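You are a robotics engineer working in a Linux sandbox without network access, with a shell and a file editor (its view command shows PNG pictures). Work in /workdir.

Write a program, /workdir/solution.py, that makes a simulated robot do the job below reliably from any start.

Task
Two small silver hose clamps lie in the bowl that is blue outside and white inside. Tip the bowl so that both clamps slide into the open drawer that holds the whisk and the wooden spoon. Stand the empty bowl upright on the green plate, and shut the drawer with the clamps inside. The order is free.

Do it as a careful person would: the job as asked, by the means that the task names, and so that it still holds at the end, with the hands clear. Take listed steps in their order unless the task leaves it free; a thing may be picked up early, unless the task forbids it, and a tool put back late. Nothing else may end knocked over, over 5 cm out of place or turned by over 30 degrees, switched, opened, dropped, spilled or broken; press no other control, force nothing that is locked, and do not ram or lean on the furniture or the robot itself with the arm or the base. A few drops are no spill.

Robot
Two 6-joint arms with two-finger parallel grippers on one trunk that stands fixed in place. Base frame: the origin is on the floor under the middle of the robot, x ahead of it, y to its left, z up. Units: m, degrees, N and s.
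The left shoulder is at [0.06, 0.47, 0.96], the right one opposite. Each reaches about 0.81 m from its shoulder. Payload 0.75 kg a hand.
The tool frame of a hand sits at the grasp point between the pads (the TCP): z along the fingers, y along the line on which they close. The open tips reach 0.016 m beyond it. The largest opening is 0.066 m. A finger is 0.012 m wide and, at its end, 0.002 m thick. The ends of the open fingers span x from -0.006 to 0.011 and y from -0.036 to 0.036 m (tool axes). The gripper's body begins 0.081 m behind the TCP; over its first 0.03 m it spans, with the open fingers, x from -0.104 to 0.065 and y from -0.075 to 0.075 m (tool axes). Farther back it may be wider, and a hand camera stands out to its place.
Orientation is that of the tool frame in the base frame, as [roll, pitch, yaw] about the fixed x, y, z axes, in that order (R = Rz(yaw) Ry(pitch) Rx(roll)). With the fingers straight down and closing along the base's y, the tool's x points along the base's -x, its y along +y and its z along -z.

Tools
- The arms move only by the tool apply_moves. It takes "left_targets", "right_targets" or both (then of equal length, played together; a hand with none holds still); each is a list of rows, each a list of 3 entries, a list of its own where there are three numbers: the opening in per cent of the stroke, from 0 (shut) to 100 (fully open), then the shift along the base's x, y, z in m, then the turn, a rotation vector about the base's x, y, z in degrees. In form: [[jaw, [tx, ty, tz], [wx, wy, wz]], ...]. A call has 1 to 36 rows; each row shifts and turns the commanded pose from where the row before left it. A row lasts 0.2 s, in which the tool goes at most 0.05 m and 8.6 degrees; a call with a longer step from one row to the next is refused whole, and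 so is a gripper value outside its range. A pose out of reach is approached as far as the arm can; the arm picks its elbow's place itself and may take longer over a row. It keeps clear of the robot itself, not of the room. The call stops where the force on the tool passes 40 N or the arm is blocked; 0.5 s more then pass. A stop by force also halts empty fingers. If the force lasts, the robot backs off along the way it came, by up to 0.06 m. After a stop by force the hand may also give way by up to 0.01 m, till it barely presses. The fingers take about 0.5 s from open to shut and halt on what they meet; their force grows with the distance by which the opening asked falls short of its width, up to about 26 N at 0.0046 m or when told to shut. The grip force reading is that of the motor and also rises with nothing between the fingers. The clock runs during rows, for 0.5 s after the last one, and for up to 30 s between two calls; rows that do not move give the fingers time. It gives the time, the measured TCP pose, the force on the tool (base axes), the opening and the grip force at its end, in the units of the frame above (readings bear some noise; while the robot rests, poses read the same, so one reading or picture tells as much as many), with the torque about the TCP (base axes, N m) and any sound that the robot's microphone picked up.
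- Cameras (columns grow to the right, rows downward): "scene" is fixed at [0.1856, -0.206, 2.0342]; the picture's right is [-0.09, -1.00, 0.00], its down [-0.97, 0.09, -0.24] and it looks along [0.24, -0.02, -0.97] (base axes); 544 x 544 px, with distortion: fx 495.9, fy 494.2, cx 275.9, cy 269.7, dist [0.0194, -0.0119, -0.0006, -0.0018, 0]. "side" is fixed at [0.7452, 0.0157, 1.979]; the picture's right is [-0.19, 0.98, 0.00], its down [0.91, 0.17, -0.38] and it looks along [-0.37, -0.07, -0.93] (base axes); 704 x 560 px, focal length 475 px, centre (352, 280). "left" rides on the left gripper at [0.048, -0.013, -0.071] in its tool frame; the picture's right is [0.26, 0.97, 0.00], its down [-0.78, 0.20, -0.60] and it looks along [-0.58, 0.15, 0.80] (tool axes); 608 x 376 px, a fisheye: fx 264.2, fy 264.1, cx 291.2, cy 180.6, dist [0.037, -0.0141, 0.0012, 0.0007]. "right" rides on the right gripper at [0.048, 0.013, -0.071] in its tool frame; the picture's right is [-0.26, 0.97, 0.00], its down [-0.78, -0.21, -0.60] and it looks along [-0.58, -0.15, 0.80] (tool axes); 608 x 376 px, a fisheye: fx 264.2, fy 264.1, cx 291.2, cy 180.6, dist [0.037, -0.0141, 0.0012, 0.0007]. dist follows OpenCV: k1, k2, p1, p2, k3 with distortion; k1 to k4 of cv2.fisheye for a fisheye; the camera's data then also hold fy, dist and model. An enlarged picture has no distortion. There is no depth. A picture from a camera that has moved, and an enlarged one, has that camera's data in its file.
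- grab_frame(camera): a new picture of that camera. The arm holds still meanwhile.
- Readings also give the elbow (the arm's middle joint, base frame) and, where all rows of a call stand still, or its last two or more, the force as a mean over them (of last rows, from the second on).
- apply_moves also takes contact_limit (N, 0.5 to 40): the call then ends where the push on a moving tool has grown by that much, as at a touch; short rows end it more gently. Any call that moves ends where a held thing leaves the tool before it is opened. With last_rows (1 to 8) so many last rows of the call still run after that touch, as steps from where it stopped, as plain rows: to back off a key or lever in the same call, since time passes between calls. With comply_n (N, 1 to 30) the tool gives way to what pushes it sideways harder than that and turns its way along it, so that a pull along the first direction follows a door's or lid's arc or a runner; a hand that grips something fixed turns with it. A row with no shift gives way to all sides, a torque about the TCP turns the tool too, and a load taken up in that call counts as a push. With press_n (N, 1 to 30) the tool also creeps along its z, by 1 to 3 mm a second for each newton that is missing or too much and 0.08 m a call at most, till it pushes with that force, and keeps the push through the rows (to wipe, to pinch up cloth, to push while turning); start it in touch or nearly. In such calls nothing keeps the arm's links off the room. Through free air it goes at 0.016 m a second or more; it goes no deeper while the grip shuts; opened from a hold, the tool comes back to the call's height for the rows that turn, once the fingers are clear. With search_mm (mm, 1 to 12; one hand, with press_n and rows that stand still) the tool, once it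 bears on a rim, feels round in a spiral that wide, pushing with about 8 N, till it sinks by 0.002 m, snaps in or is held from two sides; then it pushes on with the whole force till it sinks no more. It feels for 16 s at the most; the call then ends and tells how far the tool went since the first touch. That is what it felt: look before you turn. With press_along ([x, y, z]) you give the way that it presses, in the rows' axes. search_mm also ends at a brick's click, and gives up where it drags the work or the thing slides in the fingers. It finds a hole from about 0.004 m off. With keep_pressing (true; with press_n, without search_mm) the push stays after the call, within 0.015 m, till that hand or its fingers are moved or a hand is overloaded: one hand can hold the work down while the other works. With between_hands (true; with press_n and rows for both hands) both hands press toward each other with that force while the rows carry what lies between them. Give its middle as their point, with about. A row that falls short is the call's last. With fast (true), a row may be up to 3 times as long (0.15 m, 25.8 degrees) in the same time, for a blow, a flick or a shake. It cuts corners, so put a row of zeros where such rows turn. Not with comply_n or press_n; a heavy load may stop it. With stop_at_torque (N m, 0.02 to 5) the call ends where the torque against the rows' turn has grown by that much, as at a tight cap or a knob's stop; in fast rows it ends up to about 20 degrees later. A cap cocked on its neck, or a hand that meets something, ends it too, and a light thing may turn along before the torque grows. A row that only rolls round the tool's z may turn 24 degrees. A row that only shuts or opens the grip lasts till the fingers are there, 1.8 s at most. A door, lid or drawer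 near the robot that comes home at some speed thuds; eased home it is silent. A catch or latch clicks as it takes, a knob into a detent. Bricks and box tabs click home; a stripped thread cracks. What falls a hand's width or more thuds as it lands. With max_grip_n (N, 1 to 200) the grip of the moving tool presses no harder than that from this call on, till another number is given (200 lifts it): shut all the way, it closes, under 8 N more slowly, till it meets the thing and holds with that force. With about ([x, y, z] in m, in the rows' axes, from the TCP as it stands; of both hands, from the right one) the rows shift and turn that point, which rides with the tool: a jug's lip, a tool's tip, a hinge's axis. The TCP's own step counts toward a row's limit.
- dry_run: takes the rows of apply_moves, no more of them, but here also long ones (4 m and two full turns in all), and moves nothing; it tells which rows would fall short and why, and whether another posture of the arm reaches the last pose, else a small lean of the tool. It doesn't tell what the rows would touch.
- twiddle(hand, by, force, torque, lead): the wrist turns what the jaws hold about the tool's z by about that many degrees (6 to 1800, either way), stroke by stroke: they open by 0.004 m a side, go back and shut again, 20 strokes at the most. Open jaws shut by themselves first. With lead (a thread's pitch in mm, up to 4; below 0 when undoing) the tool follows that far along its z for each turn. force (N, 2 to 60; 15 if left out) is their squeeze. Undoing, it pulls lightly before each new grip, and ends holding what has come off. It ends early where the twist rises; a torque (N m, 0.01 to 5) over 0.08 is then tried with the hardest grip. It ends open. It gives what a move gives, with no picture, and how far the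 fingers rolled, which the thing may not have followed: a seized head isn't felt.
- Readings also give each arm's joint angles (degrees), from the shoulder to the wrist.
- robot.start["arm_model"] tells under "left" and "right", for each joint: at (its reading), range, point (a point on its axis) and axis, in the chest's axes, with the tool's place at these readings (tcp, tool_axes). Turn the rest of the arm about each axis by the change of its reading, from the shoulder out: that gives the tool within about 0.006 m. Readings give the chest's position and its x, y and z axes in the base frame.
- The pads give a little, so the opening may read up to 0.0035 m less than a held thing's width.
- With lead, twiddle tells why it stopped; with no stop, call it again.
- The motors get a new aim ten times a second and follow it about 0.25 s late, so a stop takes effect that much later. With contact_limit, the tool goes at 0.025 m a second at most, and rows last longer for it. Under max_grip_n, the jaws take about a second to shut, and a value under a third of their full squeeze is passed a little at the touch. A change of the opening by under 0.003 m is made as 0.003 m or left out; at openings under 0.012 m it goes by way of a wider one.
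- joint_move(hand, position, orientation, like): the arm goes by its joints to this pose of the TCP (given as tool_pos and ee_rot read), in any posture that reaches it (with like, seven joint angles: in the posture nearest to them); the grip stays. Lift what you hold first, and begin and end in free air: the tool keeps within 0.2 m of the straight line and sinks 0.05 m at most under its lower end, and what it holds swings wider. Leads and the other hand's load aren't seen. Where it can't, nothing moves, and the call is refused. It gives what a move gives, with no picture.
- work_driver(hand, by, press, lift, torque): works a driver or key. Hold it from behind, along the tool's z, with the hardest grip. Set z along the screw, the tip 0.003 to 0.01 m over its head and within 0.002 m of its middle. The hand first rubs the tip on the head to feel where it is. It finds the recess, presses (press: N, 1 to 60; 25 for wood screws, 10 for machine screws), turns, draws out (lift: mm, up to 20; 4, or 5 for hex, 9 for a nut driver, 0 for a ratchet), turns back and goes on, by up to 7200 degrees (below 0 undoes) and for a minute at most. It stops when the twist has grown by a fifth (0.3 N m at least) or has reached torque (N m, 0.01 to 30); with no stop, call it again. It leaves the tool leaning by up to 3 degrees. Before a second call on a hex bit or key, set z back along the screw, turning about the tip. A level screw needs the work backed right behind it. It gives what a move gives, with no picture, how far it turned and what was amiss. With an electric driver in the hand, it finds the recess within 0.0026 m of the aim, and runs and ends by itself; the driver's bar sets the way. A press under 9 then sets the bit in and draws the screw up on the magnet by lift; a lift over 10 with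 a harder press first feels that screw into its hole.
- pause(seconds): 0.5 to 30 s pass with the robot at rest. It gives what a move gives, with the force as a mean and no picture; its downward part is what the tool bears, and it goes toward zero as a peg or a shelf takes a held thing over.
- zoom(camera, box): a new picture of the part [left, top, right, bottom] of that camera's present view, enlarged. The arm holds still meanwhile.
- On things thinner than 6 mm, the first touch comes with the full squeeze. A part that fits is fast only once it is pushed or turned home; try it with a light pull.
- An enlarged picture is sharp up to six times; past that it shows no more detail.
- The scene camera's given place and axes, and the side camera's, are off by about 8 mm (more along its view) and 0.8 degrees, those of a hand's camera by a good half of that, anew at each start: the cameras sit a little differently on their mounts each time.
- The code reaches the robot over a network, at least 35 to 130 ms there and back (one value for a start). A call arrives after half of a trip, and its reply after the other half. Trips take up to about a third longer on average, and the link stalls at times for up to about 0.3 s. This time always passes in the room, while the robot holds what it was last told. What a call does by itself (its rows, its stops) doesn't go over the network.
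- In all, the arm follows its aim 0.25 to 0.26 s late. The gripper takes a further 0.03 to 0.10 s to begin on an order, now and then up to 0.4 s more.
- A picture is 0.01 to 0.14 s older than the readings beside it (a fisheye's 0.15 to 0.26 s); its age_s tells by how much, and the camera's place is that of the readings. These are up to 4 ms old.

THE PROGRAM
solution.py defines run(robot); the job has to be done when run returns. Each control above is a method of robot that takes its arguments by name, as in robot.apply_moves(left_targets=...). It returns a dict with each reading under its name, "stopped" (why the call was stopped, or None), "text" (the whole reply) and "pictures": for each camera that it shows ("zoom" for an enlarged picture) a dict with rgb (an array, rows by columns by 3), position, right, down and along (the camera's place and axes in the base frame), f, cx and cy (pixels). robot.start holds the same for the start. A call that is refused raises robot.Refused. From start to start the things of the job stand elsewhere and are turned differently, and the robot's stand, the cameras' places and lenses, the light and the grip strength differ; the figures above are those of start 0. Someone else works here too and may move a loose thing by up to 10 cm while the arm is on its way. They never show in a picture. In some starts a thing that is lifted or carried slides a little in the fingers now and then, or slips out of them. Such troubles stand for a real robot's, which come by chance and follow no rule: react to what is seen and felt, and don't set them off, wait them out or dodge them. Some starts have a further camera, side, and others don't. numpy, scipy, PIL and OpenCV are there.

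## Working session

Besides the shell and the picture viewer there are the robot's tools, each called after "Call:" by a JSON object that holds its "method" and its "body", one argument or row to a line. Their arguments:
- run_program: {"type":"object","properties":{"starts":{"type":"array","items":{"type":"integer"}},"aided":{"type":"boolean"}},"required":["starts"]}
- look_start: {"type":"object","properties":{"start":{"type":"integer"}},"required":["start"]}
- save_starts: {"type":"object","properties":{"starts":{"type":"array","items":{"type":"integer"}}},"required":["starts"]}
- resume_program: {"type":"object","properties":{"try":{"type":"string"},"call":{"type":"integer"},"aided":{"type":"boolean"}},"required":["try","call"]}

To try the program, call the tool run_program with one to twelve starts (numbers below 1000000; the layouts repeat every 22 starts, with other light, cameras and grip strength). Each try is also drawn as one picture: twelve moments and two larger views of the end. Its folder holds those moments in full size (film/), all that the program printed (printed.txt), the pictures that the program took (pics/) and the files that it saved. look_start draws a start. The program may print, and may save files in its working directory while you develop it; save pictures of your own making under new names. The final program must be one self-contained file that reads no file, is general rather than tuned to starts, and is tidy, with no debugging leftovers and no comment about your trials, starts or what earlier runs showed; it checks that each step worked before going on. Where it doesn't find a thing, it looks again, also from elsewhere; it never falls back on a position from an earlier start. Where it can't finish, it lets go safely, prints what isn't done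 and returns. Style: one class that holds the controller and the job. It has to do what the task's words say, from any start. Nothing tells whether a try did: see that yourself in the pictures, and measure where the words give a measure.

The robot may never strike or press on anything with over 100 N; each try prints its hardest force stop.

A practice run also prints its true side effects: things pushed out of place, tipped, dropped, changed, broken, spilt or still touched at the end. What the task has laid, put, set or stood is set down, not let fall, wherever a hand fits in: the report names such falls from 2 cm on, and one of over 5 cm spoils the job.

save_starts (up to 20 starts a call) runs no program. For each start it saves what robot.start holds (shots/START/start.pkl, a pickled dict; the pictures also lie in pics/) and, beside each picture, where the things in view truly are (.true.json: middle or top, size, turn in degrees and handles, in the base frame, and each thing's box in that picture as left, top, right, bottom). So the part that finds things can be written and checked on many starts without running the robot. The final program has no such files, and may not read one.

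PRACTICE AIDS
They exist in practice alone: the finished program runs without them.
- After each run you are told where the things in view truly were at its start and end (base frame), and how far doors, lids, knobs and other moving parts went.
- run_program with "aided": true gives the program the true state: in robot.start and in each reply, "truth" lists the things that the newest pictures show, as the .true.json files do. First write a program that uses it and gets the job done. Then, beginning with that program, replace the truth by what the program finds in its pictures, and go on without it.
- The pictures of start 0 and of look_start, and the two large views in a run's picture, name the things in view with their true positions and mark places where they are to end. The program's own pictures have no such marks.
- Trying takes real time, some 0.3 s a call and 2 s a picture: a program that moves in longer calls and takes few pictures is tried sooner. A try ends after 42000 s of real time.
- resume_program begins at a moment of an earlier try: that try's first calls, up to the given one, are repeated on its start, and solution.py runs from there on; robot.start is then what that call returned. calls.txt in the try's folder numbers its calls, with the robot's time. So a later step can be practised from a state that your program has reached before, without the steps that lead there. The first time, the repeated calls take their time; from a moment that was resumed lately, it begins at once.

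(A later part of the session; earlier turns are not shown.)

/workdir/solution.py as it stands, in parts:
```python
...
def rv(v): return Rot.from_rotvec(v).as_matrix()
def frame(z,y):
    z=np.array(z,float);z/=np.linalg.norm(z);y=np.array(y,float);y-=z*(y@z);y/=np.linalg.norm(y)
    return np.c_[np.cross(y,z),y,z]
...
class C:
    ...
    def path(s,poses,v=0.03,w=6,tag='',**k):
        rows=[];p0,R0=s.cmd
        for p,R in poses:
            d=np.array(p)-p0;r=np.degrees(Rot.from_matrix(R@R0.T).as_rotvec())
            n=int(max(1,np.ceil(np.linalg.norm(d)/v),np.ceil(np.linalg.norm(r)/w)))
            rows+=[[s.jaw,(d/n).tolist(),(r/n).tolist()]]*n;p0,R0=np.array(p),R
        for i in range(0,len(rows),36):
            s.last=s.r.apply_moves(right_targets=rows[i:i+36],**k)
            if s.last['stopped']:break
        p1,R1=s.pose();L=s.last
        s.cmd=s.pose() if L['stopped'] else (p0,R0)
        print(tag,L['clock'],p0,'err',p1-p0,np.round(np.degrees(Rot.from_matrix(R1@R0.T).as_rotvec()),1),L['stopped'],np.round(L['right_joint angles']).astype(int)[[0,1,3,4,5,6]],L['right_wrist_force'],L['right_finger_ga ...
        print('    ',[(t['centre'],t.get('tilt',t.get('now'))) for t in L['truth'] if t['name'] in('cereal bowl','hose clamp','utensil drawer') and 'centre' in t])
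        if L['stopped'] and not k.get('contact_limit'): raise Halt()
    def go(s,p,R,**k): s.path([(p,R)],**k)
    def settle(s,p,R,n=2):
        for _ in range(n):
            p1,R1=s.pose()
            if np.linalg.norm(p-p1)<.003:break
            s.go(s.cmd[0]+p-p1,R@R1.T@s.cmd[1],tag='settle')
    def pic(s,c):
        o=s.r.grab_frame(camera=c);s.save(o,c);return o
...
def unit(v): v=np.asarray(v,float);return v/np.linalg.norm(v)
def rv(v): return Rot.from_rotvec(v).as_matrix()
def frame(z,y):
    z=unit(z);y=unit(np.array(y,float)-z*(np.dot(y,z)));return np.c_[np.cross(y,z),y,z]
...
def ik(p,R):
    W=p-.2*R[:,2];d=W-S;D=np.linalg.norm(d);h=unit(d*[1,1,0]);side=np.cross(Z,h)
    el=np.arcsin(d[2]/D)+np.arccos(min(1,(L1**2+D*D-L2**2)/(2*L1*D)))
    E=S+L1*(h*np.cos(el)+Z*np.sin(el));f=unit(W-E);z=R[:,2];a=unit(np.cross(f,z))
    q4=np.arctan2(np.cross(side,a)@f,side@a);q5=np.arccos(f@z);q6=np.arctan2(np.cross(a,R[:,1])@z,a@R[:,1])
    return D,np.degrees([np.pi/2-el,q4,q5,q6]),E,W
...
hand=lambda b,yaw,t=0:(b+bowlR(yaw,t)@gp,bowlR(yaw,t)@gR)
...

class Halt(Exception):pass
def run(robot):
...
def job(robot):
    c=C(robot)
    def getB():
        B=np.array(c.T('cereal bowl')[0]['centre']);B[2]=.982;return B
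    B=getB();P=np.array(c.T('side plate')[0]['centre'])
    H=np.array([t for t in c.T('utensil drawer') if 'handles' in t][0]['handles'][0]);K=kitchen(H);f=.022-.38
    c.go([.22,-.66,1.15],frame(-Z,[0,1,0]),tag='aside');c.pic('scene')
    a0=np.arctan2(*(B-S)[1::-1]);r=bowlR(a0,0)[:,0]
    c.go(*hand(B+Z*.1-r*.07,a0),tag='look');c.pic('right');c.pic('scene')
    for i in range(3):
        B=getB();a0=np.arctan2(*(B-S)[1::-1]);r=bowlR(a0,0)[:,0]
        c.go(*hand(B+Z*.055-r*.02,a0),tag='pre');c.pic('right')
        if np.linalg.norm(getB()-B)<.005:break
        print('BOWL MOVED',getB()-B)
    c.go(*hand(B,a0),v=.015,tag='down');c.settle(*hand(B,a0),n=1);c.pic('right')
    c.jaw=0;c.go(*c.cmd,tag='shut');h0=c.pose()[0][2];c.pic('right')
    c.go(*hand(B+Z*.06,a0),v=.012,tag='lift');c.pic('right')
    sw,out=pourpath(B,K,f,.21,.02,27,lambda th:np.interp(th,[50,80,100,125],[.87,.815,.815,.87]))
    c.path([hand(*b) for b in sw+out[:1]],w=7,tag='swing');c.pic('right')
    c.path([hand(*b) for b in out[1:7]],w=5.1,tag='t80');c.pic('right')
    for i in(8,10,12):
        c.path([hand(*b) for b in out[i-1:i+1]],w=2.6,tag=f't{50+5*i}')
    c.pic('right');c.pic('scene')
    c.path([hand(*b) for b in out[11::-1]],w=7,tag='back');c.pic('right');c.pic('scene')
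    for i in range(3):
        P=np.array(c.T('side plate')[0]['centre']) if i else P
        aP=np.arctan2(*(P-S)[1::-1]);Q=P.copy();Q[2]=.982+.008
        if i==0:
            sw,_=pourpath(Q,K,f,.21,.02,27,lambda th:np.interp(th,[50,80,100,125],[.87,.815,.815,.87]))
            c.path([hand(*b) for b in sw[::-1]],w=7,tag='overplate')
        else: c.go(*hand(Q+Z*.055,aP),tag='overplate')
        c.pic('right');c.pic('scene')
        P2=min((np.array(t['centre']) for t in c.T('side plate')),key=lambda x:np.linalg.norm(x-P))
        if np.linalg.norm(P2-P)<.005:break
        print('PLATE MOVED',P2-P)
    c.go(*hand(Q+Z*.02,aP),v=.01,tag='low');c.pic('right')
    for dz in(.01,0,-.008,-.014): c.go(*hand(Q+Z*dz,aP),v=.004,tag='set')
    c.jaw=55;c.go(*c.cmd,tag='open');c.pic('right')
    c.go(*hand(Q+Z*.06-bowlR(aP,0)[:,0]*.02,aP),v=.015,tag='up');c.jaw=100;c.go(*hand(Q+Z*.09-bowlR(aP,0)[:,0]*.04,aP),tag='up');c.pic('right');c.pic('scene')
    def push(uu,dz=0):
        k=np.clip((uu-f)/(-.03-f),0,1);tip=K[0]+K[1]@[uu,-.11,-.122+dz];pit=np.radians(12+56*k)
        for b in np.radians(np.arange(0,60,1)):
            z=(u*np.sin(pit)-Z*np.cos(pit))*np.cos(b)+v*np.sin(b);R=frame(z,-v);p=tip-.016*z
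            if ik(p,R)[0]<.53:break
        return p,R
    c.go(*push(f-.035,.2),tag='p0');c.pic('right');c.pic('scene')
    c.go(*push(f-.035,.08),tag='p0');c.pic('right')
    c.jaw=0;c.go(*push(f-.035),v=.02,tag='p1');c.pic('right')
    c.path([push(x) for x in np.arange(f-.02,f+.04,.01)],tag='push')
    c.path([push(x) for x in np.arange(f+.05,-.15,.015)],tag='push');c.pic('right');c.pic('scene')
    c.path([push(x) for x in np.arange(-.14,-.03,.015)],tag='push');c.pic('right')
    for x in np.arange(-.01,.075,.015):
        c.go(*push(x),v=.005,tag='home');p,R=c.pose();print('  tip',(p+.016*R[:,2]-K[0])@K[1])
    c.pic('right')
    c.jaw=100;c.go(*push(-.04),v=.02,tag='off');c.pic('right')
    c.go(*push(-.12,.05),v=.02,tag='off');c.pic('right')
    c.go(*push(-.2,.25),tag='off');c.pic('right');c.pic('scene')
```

```bash
cd /workdir; cut -c1-300 runs/005_start0/printed.txt | head -44 | sed 's/, (\[0.52[0-9]*, -0.057, 0.727\], 0.38)//'
```

```text
aside 3.2 [ 0.22 -0.66  1.15] err [-0.002  0.002  0.001] [ 1.2  0.2 -0.1] None [-50 -18  91   1 108 -50] [-6.3, 8.1, -10.5] 0.066 0.0 []
     [([0.658, -0.304, 0.948], 0), ([0.655, -0.306, 0.928], 0), ([0.648, -0.314, 0.928], 0)]
look 6.8 [ 0.522 -0.342  1.07 ] err [-0.005 -0.004 -0.002] [-0.7  0.9 -0.2] None [15  8 82  0 69 90] [-14.7, -4.9, -6.4] 0.066 0.0 []
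     [([0.658, -0.304, 0.948], 0), ([0.655, -0.306, 0.928], 0), ([0.648, -0.314, 0.928], 0)]
pre 8.1 [ 0.57  -0.328  1.025] err [-0.006 -0.004 -0.001] [-0.7  1.  -0.3] None [15 18 76  0 65 90] [-17.8, -4.6, -5.0] 0.066 0.1 []
     [([0.658, -0.304, 0.948], 0), ([0.655, -0.306, 0.928], 0), ([0.648, -0.314, 0.928], 0)]
down 9.5 [ 0.59  -0.323  0.97 ] err [-0.001 -0.004  0.003] [-0.7 -0.1 -0.3] None [15 24 77 -1 56 90] [4.3, 0.4, 6.5] 0.066 0.1 []
     [([0.658, -0.304, 0.948], 0), ([0.655, -0.306, 0.928], 0), ([0.648, -0.314, 0.928], 0)]
settle 10.2 [ 0.591 -0.319  0.967] err [-0.002 -0.004  0.002] [-0.6 -0.3 -0.4] None [16 24 77  0 56 90] [3.5, 0.1, 7.4] 0.066 0.0 []
     [([0.658, -0.304, 0.948], 0), ([0.655, -0.306, 0.928], 0), ([0.648, -0.314, 0.928], 0)]
shut 11.4 [ 0.591 -0.319  0.967] err [-0.002 -0.003  0.   ] [-0.7 -0.1 -0.3] None [16 24 77  0 56 90] [-2.6, -0.5, 3.2] 0.0099 26.1 []
     [([0.659, -0.305, 0.948], 1), ([0.658, -0.306, 0.928], 1), ([0.65, -0.314, 0.928], 1)]
lift 13.2 [ 0.59  -0.323  1.03 ] err [-0.003 -0.001 -0.02 ] [-1.1  2.3  0.1] None [16 24 68  0 67 90] [-12.0, -3.1, -12.3] 0.0099 25.8 []
     [([0.655, -0.308, 0.985], 4), ([0.653, -0.311, 0.965], 4), ([0.644, -0.318, 0.966], 4)]
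swing 24.6 [ 0.521 -0.123  0.974] err [-0.005 -0.004 -0.007] [-0.6  2.2 -0.4] None [ 41  29  70 -12  60 -59] [-11.8, -10.3, -3.7] 0.0099 26.1 []
     [([0.484, -0.136, 0.9], 49), ([0.488, -0.132, 0.876], 49), ([0.493, -0.125, 0.883], 49)]
t80 26.4 [ 0.57  -0.042  0.957] err [-0.002 -0.006 -0.012] [-1.2  2.7 -0.1] None [ 47  39  70 -52  34 -22] [-9.9, -11.2, -0.4] 0.0099 25.7 []
     [([0.572, -0.048, 0.87], 77), ([0.586, -0.04, 0.849], 77), ([0.586, -0.032, 0.856], 77)]
t90 27.8 [ 0.55  -0.044  0.961] err [-0.001 -0.004 -0.039] [-2.7  3.9  0.3] None [ 50  38  81 -84  32  10] [15.9, 18.2, -11.9] 0.0099 26.0 []
     [([0.559, -0.048, 0.848], 81), ([0.529, -0.05, 0.796], 167), ([0.527, -0.039, 0.798], 167)]
t100 29.1 [ 0.525 -0.05   0.961] err [-0.001 -0.003 -0.036] [-2.8  3.6  0.7] None [  53   36   92 -111   39   37] [13.7, 16.3, -12.6] 0.0099 25.9 []
     [([0.546, -0.051, 0.854], 91), ([0.501, -0.033, 0.707], 180), ([0.493, -0.026, 0.707], 180)]
t110 30.5 [ 0.501 -0.057  0.978] err [-0.    -0.002 -0.034] [-3.2  3.7  0.5] None [  55   34   98 -123   50   50] [12.6, 15.6, -12.7] 0.0099 26.4 []
     [([0.534, -0.054, 0.878], 101), ([0.501, -0.033, 0.707], 180), ([0.493, -0.026, 0.707], 180)]
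back 33.6 [ 0.521 -0.123  0.974] err [-0.004 -0.002 -0.035] [-2.4  3.8  0.5] None [ 41  32  70 -13  59 -60] [-0.1, -0.3, -12.6] 0.0099 25.6 []
     [([0.477, -0.138, 0.878], 41), ([0.501, -0.033, 0.707], 180), ([0.493, -0.026, 0.707], 180)]
overplate 44.8 [ 0.385 -0.528  1.033] err [ 0.001  0.001 -0.007] [-0.3  2.   0.4] None [-10 -18 118  -1  59  90] [15.5, -1.5, 2.7] 0.0099 25.4 []
     [([0.455, -0.54, 1.001], 4), ([0.501, -0.033, 0.707], 180), ([0.493, -0.026, 0.707], 180), ([0.619, -0.81, 0.948], 0)]
low 46.3 [ 0.385 -0.528  0.998] err [-0.002 -0.     0.001] [-0.5  0.9  0. ] None [-10 -18 124  -1  52  90] [5.1, 0.5, 3.5] 0.0099 25.7 []
     [([0.452, -0.542, 0.975], 3), ([0.501, -0.033, 0.707], 180), ([0.493, -0.026, 0.707], 180), ([0.619, -0.81, 0.948], 0)]
set 47.5 [ 0.385 -0.528  0.988] err [-0.002 -0.     0.004] [-0.6  0.3  0.1] None [-10 -18 125  -1  50  90] [0.5, 0.0, 5.2] 0.0099 25.8 []
     [([0.453, -0.542, 0.969], 2), ([0.501, -0.033, 0.707], 180), ([0.493, -0.026, 0.707], 180), ([0.619, -0.81, 0.948], 0)]
set 48.6 [ 0.385 -0.528  0.978] err [-0.002 -0.     0.004] [-0.6  0.2  0.1] None [-10 -17 126  -1  48  90] [0.1, -0.5, 6.0] 0.0099 26.4 []
     [([0.453, -0.542, 0.959], 2), ([0.501, -0.033, 0.707], 180), ([0.493, -0.026, 0.707], 180), ([0.619, -0.81, 0.948], 0)]
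set 49.8 [ 0.385 -0.528  0.97 ] err [-0.002 -0.001  0.007] [-0.6 -0.1 -0. ] None [-10 -17 127  -1  46  90] [-0.5, 0.0, 7.2] 0.0099 25.9 []
     [([0.453, -0.542, 0.955], 1), ([0.501, -0.033, 0.707], 180), ([0.493, -0.026, 0.707], 180), ([0.619, -0.81, 0.948], 0)]
set 50.7 [ 0.385 -0.528  0.964] err [-0.    -0.001  0.01 ] [-0.8 -0.9  0.1] None [-10 -17 128  -1  45  90] [0.6, 1.1, 13.7] 0.0099 26.1 []
     [([0.455, -0.543, 0.955], 1), ([0.501, -0.033, 0.707], 180), ([0.493, -0.026, 0.707], 180), ([0.619, -0.81, 0.948], 0)]
open 51.7 [ 0.385 -0.528  0.964] err [-0.001 -0.001  0.006] [-0.7 -0.3 -0. ] None [-10 -16 128  -1  45  90] [-0.3, 0.6, 6.4] 0.0359 0.1 []
     [([0.456, -0.543, 0.954], 0), ([0.501, -0.033, 0.707], 180), ([0.493, -0.026, 0.707], 180), ([0.619, -0.81, 0.948], 0)]
up 53.5 [ 0.365 -0.524  1.038] err [-0.002 -0.002 -0.008] [-0.4  1.7 -0.1] None [-10 -23 121  -1  60  90] [1.8, -1.2, -9.1] 0.0359 0.2 []
     [([0.456, -0.543, 0.954], 0), ([0.501, -0.033, 0.707], 180), ([0.493, -0.026, 0.707], 180), ([0.619, -0.81, 0.948], 0)]
up 54.4 [ 0.346 -0.521  1.068] err [-0.001 -0.002 -0.007] [-0.3  1.7 -0.2] None [-10 -27 118  -1  67  90] [1.6, -2.1, -9.4] 0.0658 0.0 []
     [([0.456, -0.543, 0.954], 0), ([0.501, -0.033, 0.707], 180), ([0.493, -0.026, 0.707], 180), ([0.619, -0.81, 0.948], 0)]
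```

```bash
cd /workdir; python3 - <<'E'
s=open('solution.py').read()
s=s.replace("        if L['stopped'] and not k.get('contact_limit'): raise Halt()\n","        if L['stopped'] or 'out of reach' in L['text'] or np.linalg.norm(p1-p0)>.09: raise Halt()\n")
s=s.replace("    def settle(","""    def transit(s,p,R,**k):
        a,b=coords(*s.cmd),coords(p,R);n=int(max(abs(a-b)*[1.3,4,4,1,1,1])/.09)+2
        s.path([place(a+(b-a)*t) for t in np.linspace(0,1,n)[1:]],w=8,v=.04,**k)
    def settle(""")
s=s.replace("class Halt(","""def coords(p,R):
    D,q,E,W=ik(p,R);d=W-S;return np.r_[np.arctan2(d[1],d[0]),np.hypot(d[0],d[1]),d[2],np.radians(q[1:])]
def place(c):
    h=np.array([np.cos(c[0]),np.sin(c[0]),0]);W=S+h*c[1]+Z*c[2];D=np.hypot(c[1],c[2])
    el=np.arcsin(c[2]/D)+np.arccos(min(1,(L1**2+D*D-L2**2)/(2*L1*D)))
    f=unit(W-S-L1*(h*np.cos(el)+Z*np.sin(el)));a=rv(f*c[3])@np.cross(Z,h);z=rv(a*c[4])@f;R=frame(z,rv(z*c[5])@a)
    return W+.2*z,R
class Halt(""")
s=s.replace("c.go([.22,-.66,1.15],frame(-Z,[0,1,0]),tag='aside')","c.transit(np.array([.22,-.66,1.15]),frame(-Z,[0,1,0]),tag='aside')")
s=s.replace("c.go(*hand(B+Z*.1-r*.07,a0),tag='look')","c.transit(*hand(B+Z*.1-r*.07,a0),tag='look')")
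s=s.replace("c.go(*push(f-.035,.2),tag='p0')","c.transit(*push(f-.035,.2),tag='p0')")
s=s.replace("c.path([hand(*b) for b in out[11::-1]],w=7,tag='back')","c.path([hand(b[0]+Z*.04*min(1,i/3),*b[1:]) for i,b in enumerate(out[11::-1])],w=7,tag='back')")
s=s.replace("c.path([hand(*b) for b in sw[::-1]],w=7,tag='overplate')","c.path([hand(b[0]+Z*.04*(1-i/24),*b[1:]) for i,b in enumerate(sw[::-1])],w=7,tag='overplate')")
s=s.replace("for dz in(.01,0,-.008,-.014)","for dz in(0,-.012)")
s=s.replace("(t['centre'],t.get('tilt',t.get('now')))","(*t['centre'],t.get('tilt',t.get('now')))")
open('solution.py','w').write(s)
E
python3 -c "
from solution import *
R=frame([.3,.2,-1],[1,0.3,0]);p=np.array([.5,-.3,1.]);print(place(coords(p,R)),R)"
```

```text
(array([ 0.5, -0.3,  1. ]), array([[-0.286,  0.916,  0.282],
       [ 0.953,  0.239,  0.188],
       [ 0.105,  0.323, -0.941]])) [[-0.286  0.916  0.282]
 [ 0.953  0.239  0.188]
 [ 0.105  0.323 -0.941]]
```

Call:
{"method": "run_program", "body": {
  "starts": [0],
  "aided": true
}}

```text
start 0: the program ran to its end; ended at 88 s after 61 calls; force stops 1, the hardest at 40 N; side effects: none; picture: runs/006_start0/film.png
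truly, at the start (base frame, m): cereal bowl middle [0.658, -0.304, 0.948], turned -135.0 degrees; utensil drawer top [0.55, -0.086, 0.701], turned -135.0 degrees; hose clamp middle [0.655, -0.306, 0.928], turned -135.0 degrees; hose clamp middle [0.648, -0.314, 0.928], turned -135.0 degrees; side plate middle [0.455, -0.54, 0.924], turned -21.0 degrees; utensil drawer middle [0.521, -0.057, 0.727], slid to 0.38 (shut 0.0, open 0.42)
truly, at the end (base frame, m): cereal bowl middle [0.455, -0.542, 0.954], turned -163.0 degrees; hose clamp middle [0.779, -0.348, 0.717], turned 114.0 degrees; hose clamp middle [0.775, -0.338, 0.716], turned 114.0 degrees; side plate middle [0.455, -0.54, 0.924], turned -21.0 degrees; utensil drawer middle [0.789, -0.326, 0.727], slid to -0.0 (shut 0.0, open 0.42); bottle brush middle [0.719, -0.451, 0.733], turned -45.0 degrees; wooden spoon middle [0.781, -0.385, 0.709], turned -45.0 degrees; turner middle [0.845, -0.322, 0.711], turned -45.0 degrees; whisk middle [0.916, -0.251, 0.728], turned -45.0 degrees; supply cupboard door middle [0.65, -0.187, 0.362], turned to 0.0 degrees (shut 0.0, open 105.0); side plate middle [0.721, -0.636, 0.924], turned -135.0 degrees
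truly, parts that move: utensil drawer slides from 0 (shut) to 420 (open) mm: 380 at the start, -0 to 380 on the way, -0 at the end; towel drawer slides from 0 (shut) to 420 (open) mm: 0 at the start, 0 to 0 on the way, 0 at the end; supply cupboard door turns from 0 (shut) to 105 (open) degrees: 0 at the start, 0 to 0 on the way, 0 at the end
.   ] [0.5 2.  0.3] None [ 60  51  71 -44  77 -59] [-1.4, 6.7, 3.4] 0.0 19.7 []
     [(0.455, -0.542, 0.954, 0), (0.647, -0.213, 0.72, 90), (0.643, -0.203, 0.716, 90), (0.665, -0.201, 0.727, 0.1766)]
push 79.6 [ 0.516 -0.209  0.798] err [-0.006  0.007 -0.001] [0.7 1.9 0.2] None [ 51  57  74 -67  79 -52] [0.3, 5.1, 2.1] 0.0 19.4 []
     [(0.455, -0.542, 0.954, 0), (0.731, -0.297, 0.72, 90), (0.728, -0.288, 0.716, 90), (0.749, -0.285, 0.727, 0.0569)]
home 81.2 [ 0.534 -0.226  0.798] err [-0.006  0.007  0.   ] [0.4 1.6 0.2] None [ 48  57  74 -70  78 -51] [-5.5, 2.9, 4.3] 0.0 19.2 []
     [(0.455, -0.542, 0.954, 0), (0.749, -0.315, 0.72, 90), (0.745, -0.305, 0.716, 90), (0.766, -0.303, 0.727, 0.0325)]
  tip [-0.02  -0.11  -0.122]
home 82.6 [ 0.544 -0.237  0.798] err [-0.003  0.    -0.   ] [ 0.5  1.2 -0.7] None [ 46  57  75 -71  76 -51] [2.5, 5.0, 3.3] 0.0 20.4 []
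     [(0.455, -0.542, 0.954, 0), (0.767, -0.333, 0.72, 90), (0.763, -0.323, 0.716, 90), (0.784, -0.321, 0.727, 0.007)]
  tip [ 0.003 -0.112 -0.122]
home 83.8 [ 0.555 -0.247  0.798] err [-0.006  0.004 -0.001] [ 0.4  1.5 -0.5] None [ 45  57  75 -72  75 -52] [-5.2, 3.2, 5.5] 0.0 19.6 ['heard: click']
     [(0.455, -0.542, 0.954, 0), (0.779, -0.348, 0.717, 90), (0.775, -0.338, 0.716, 90), (0.789, -0.326, 0.727, -0.0)]
  tip [ 0.013 -0.112 -0.123]
home 85.1 [ 0.565 -0.258  0.798] err [-0.014  0.017 -0.002] [0.6 1.8 0.7] None [ 45  57  75 -72  74 -52] [-16.2, 4.9, 7.1] 0.0 19.8 []
     [(0.455, -0.542, 0.954, 0), (0.779, -0.348, 0.717, 90), (0.775, -0.338, 0.716, 90), (0.789, -0.326, 0.727, -0.0)]
  tip [ 0.013 -0.108 -0.125]
home 86.5 [ 0.576 -0.269  0.798] err [-0.022  0.029 -0.004] [0.9 2.  1.8] None [ 45  57  75 -73  73 -52] [-26.7, 8.5, 8.7] 0.0 19.9 []
     [(0.455, -0.542, 0.954, 0), (0.779, -0.348, 0.717, 90), (0.775, -0.338, 0.716, 90), (0.789, -0.326, 0.727, -0.0)]
  tip [ 0.013 -0.104 -0.126]
home 87.6 [ 0.587 -0.279  0.798] err [-0.031  0.043 -0.005] [0.9 2.3 2.7] stopped in row 3 (right hand): the force on the tool passed its limit at 40 N (the readings are from after the stop); the commanded pose is now the measured one [ 45  57  75 -73  72 -53] [6.3, 5.5, -2.4] 0.0 0.2 ['stops so far: 1, the hardest at 40 N', 'stopped in row 3 (right hand): the force on the tool passed its limit at 40 N (the readings are from after the stop); the commanded pose is now the measured one']
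     [(0.455, -0.542, 0.954, 0), (0.779, -0.348, 0.717, 90), (0.775, -0.338, 0.716, 90), (0.789, -0.326, 0.727, -0.0)]
halt
```

```bash
cd /workdir; grep -A1 -E '^(p0|p1|push)' runs/006_start0/printed.txt | cut -c1-200 | sed 's/\[(0.455.*(0\.\([0-9]*\), -\?0\.[0-9]*, 0.727,/ now/' ; python3 - <<'E'
s=open('solution.py').read()
s=s.replace("print('  tip',(p+.016*R[:,2]-K[0])@K[1])\n","print('  tip',(p+.016*R[:,2]-K[0])@K[1])\n        if 'click' in c.last['text'] or (c.cmd[0]-p)@u>.04:break\n")
s=s.replace("c.pic('right');c.pic('scene')\n    for i in range(3):\n        B=getB()","c.pic('right')\n    for i in range(3):\n        B=getB()")
open('solution.py','w').write(s)
E
```

```text
p0 69.9 [0.266 0.031 1.006] err [-0.    -0.004 -0.004] [-1.   1.4 -0. ] None [ 75  25  70 -23  70 -58] [-5.1, -19.4, -5.6] 0.0658 0.1 []
      now 0.38)]
p0 71.3 [0.268 0.034 0.887] err [-0.002 -0.004 -0.002] [-1.1  1.   0.4] None [ 74  37  70 -18  67 -57] [-3.9, -12.2, 2.3] 0.0658 0.1 []
      now 0.38)]
p1 72.8 [0.269 0.034 0.807] err [-0.002 -0.003 -0.002] [-0.8  1.2  0.3] None [ 73  45  70 -18  61 -56] [-3.2, -7.6, 4.2] 0.0 20.0 []
      now 0.38)]
push 74.6 [ 0.315 -0.01   0.807] err [-0.011  0.004 -0.002] [0.4 1.8 0.8] None [ 68  46  70 -18  66 -61] [-2.5, 4.7, 2.5] 0.0 19.4 []
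      now 0.3455)]
push 77.3 [ 0.431 -0.124  0.803] err [-0.007  0.005 -0.   ] [0.5 2.  0.3] None [ 60  51  71 -44  77 -59] [-1.4, 6.7, 3.4] 0.0 19.7 []
      now 0.1766)]
push 79.6 [ 0.516 -0.209  0.798] err [-0.006  0.007 -0.001] [0.7 1.9 0.2] None [ 51  57  74 -67  79 -52] [0.3, 5.1, 2.1] 0.0 19.4 []
      now 0.0569)]
```

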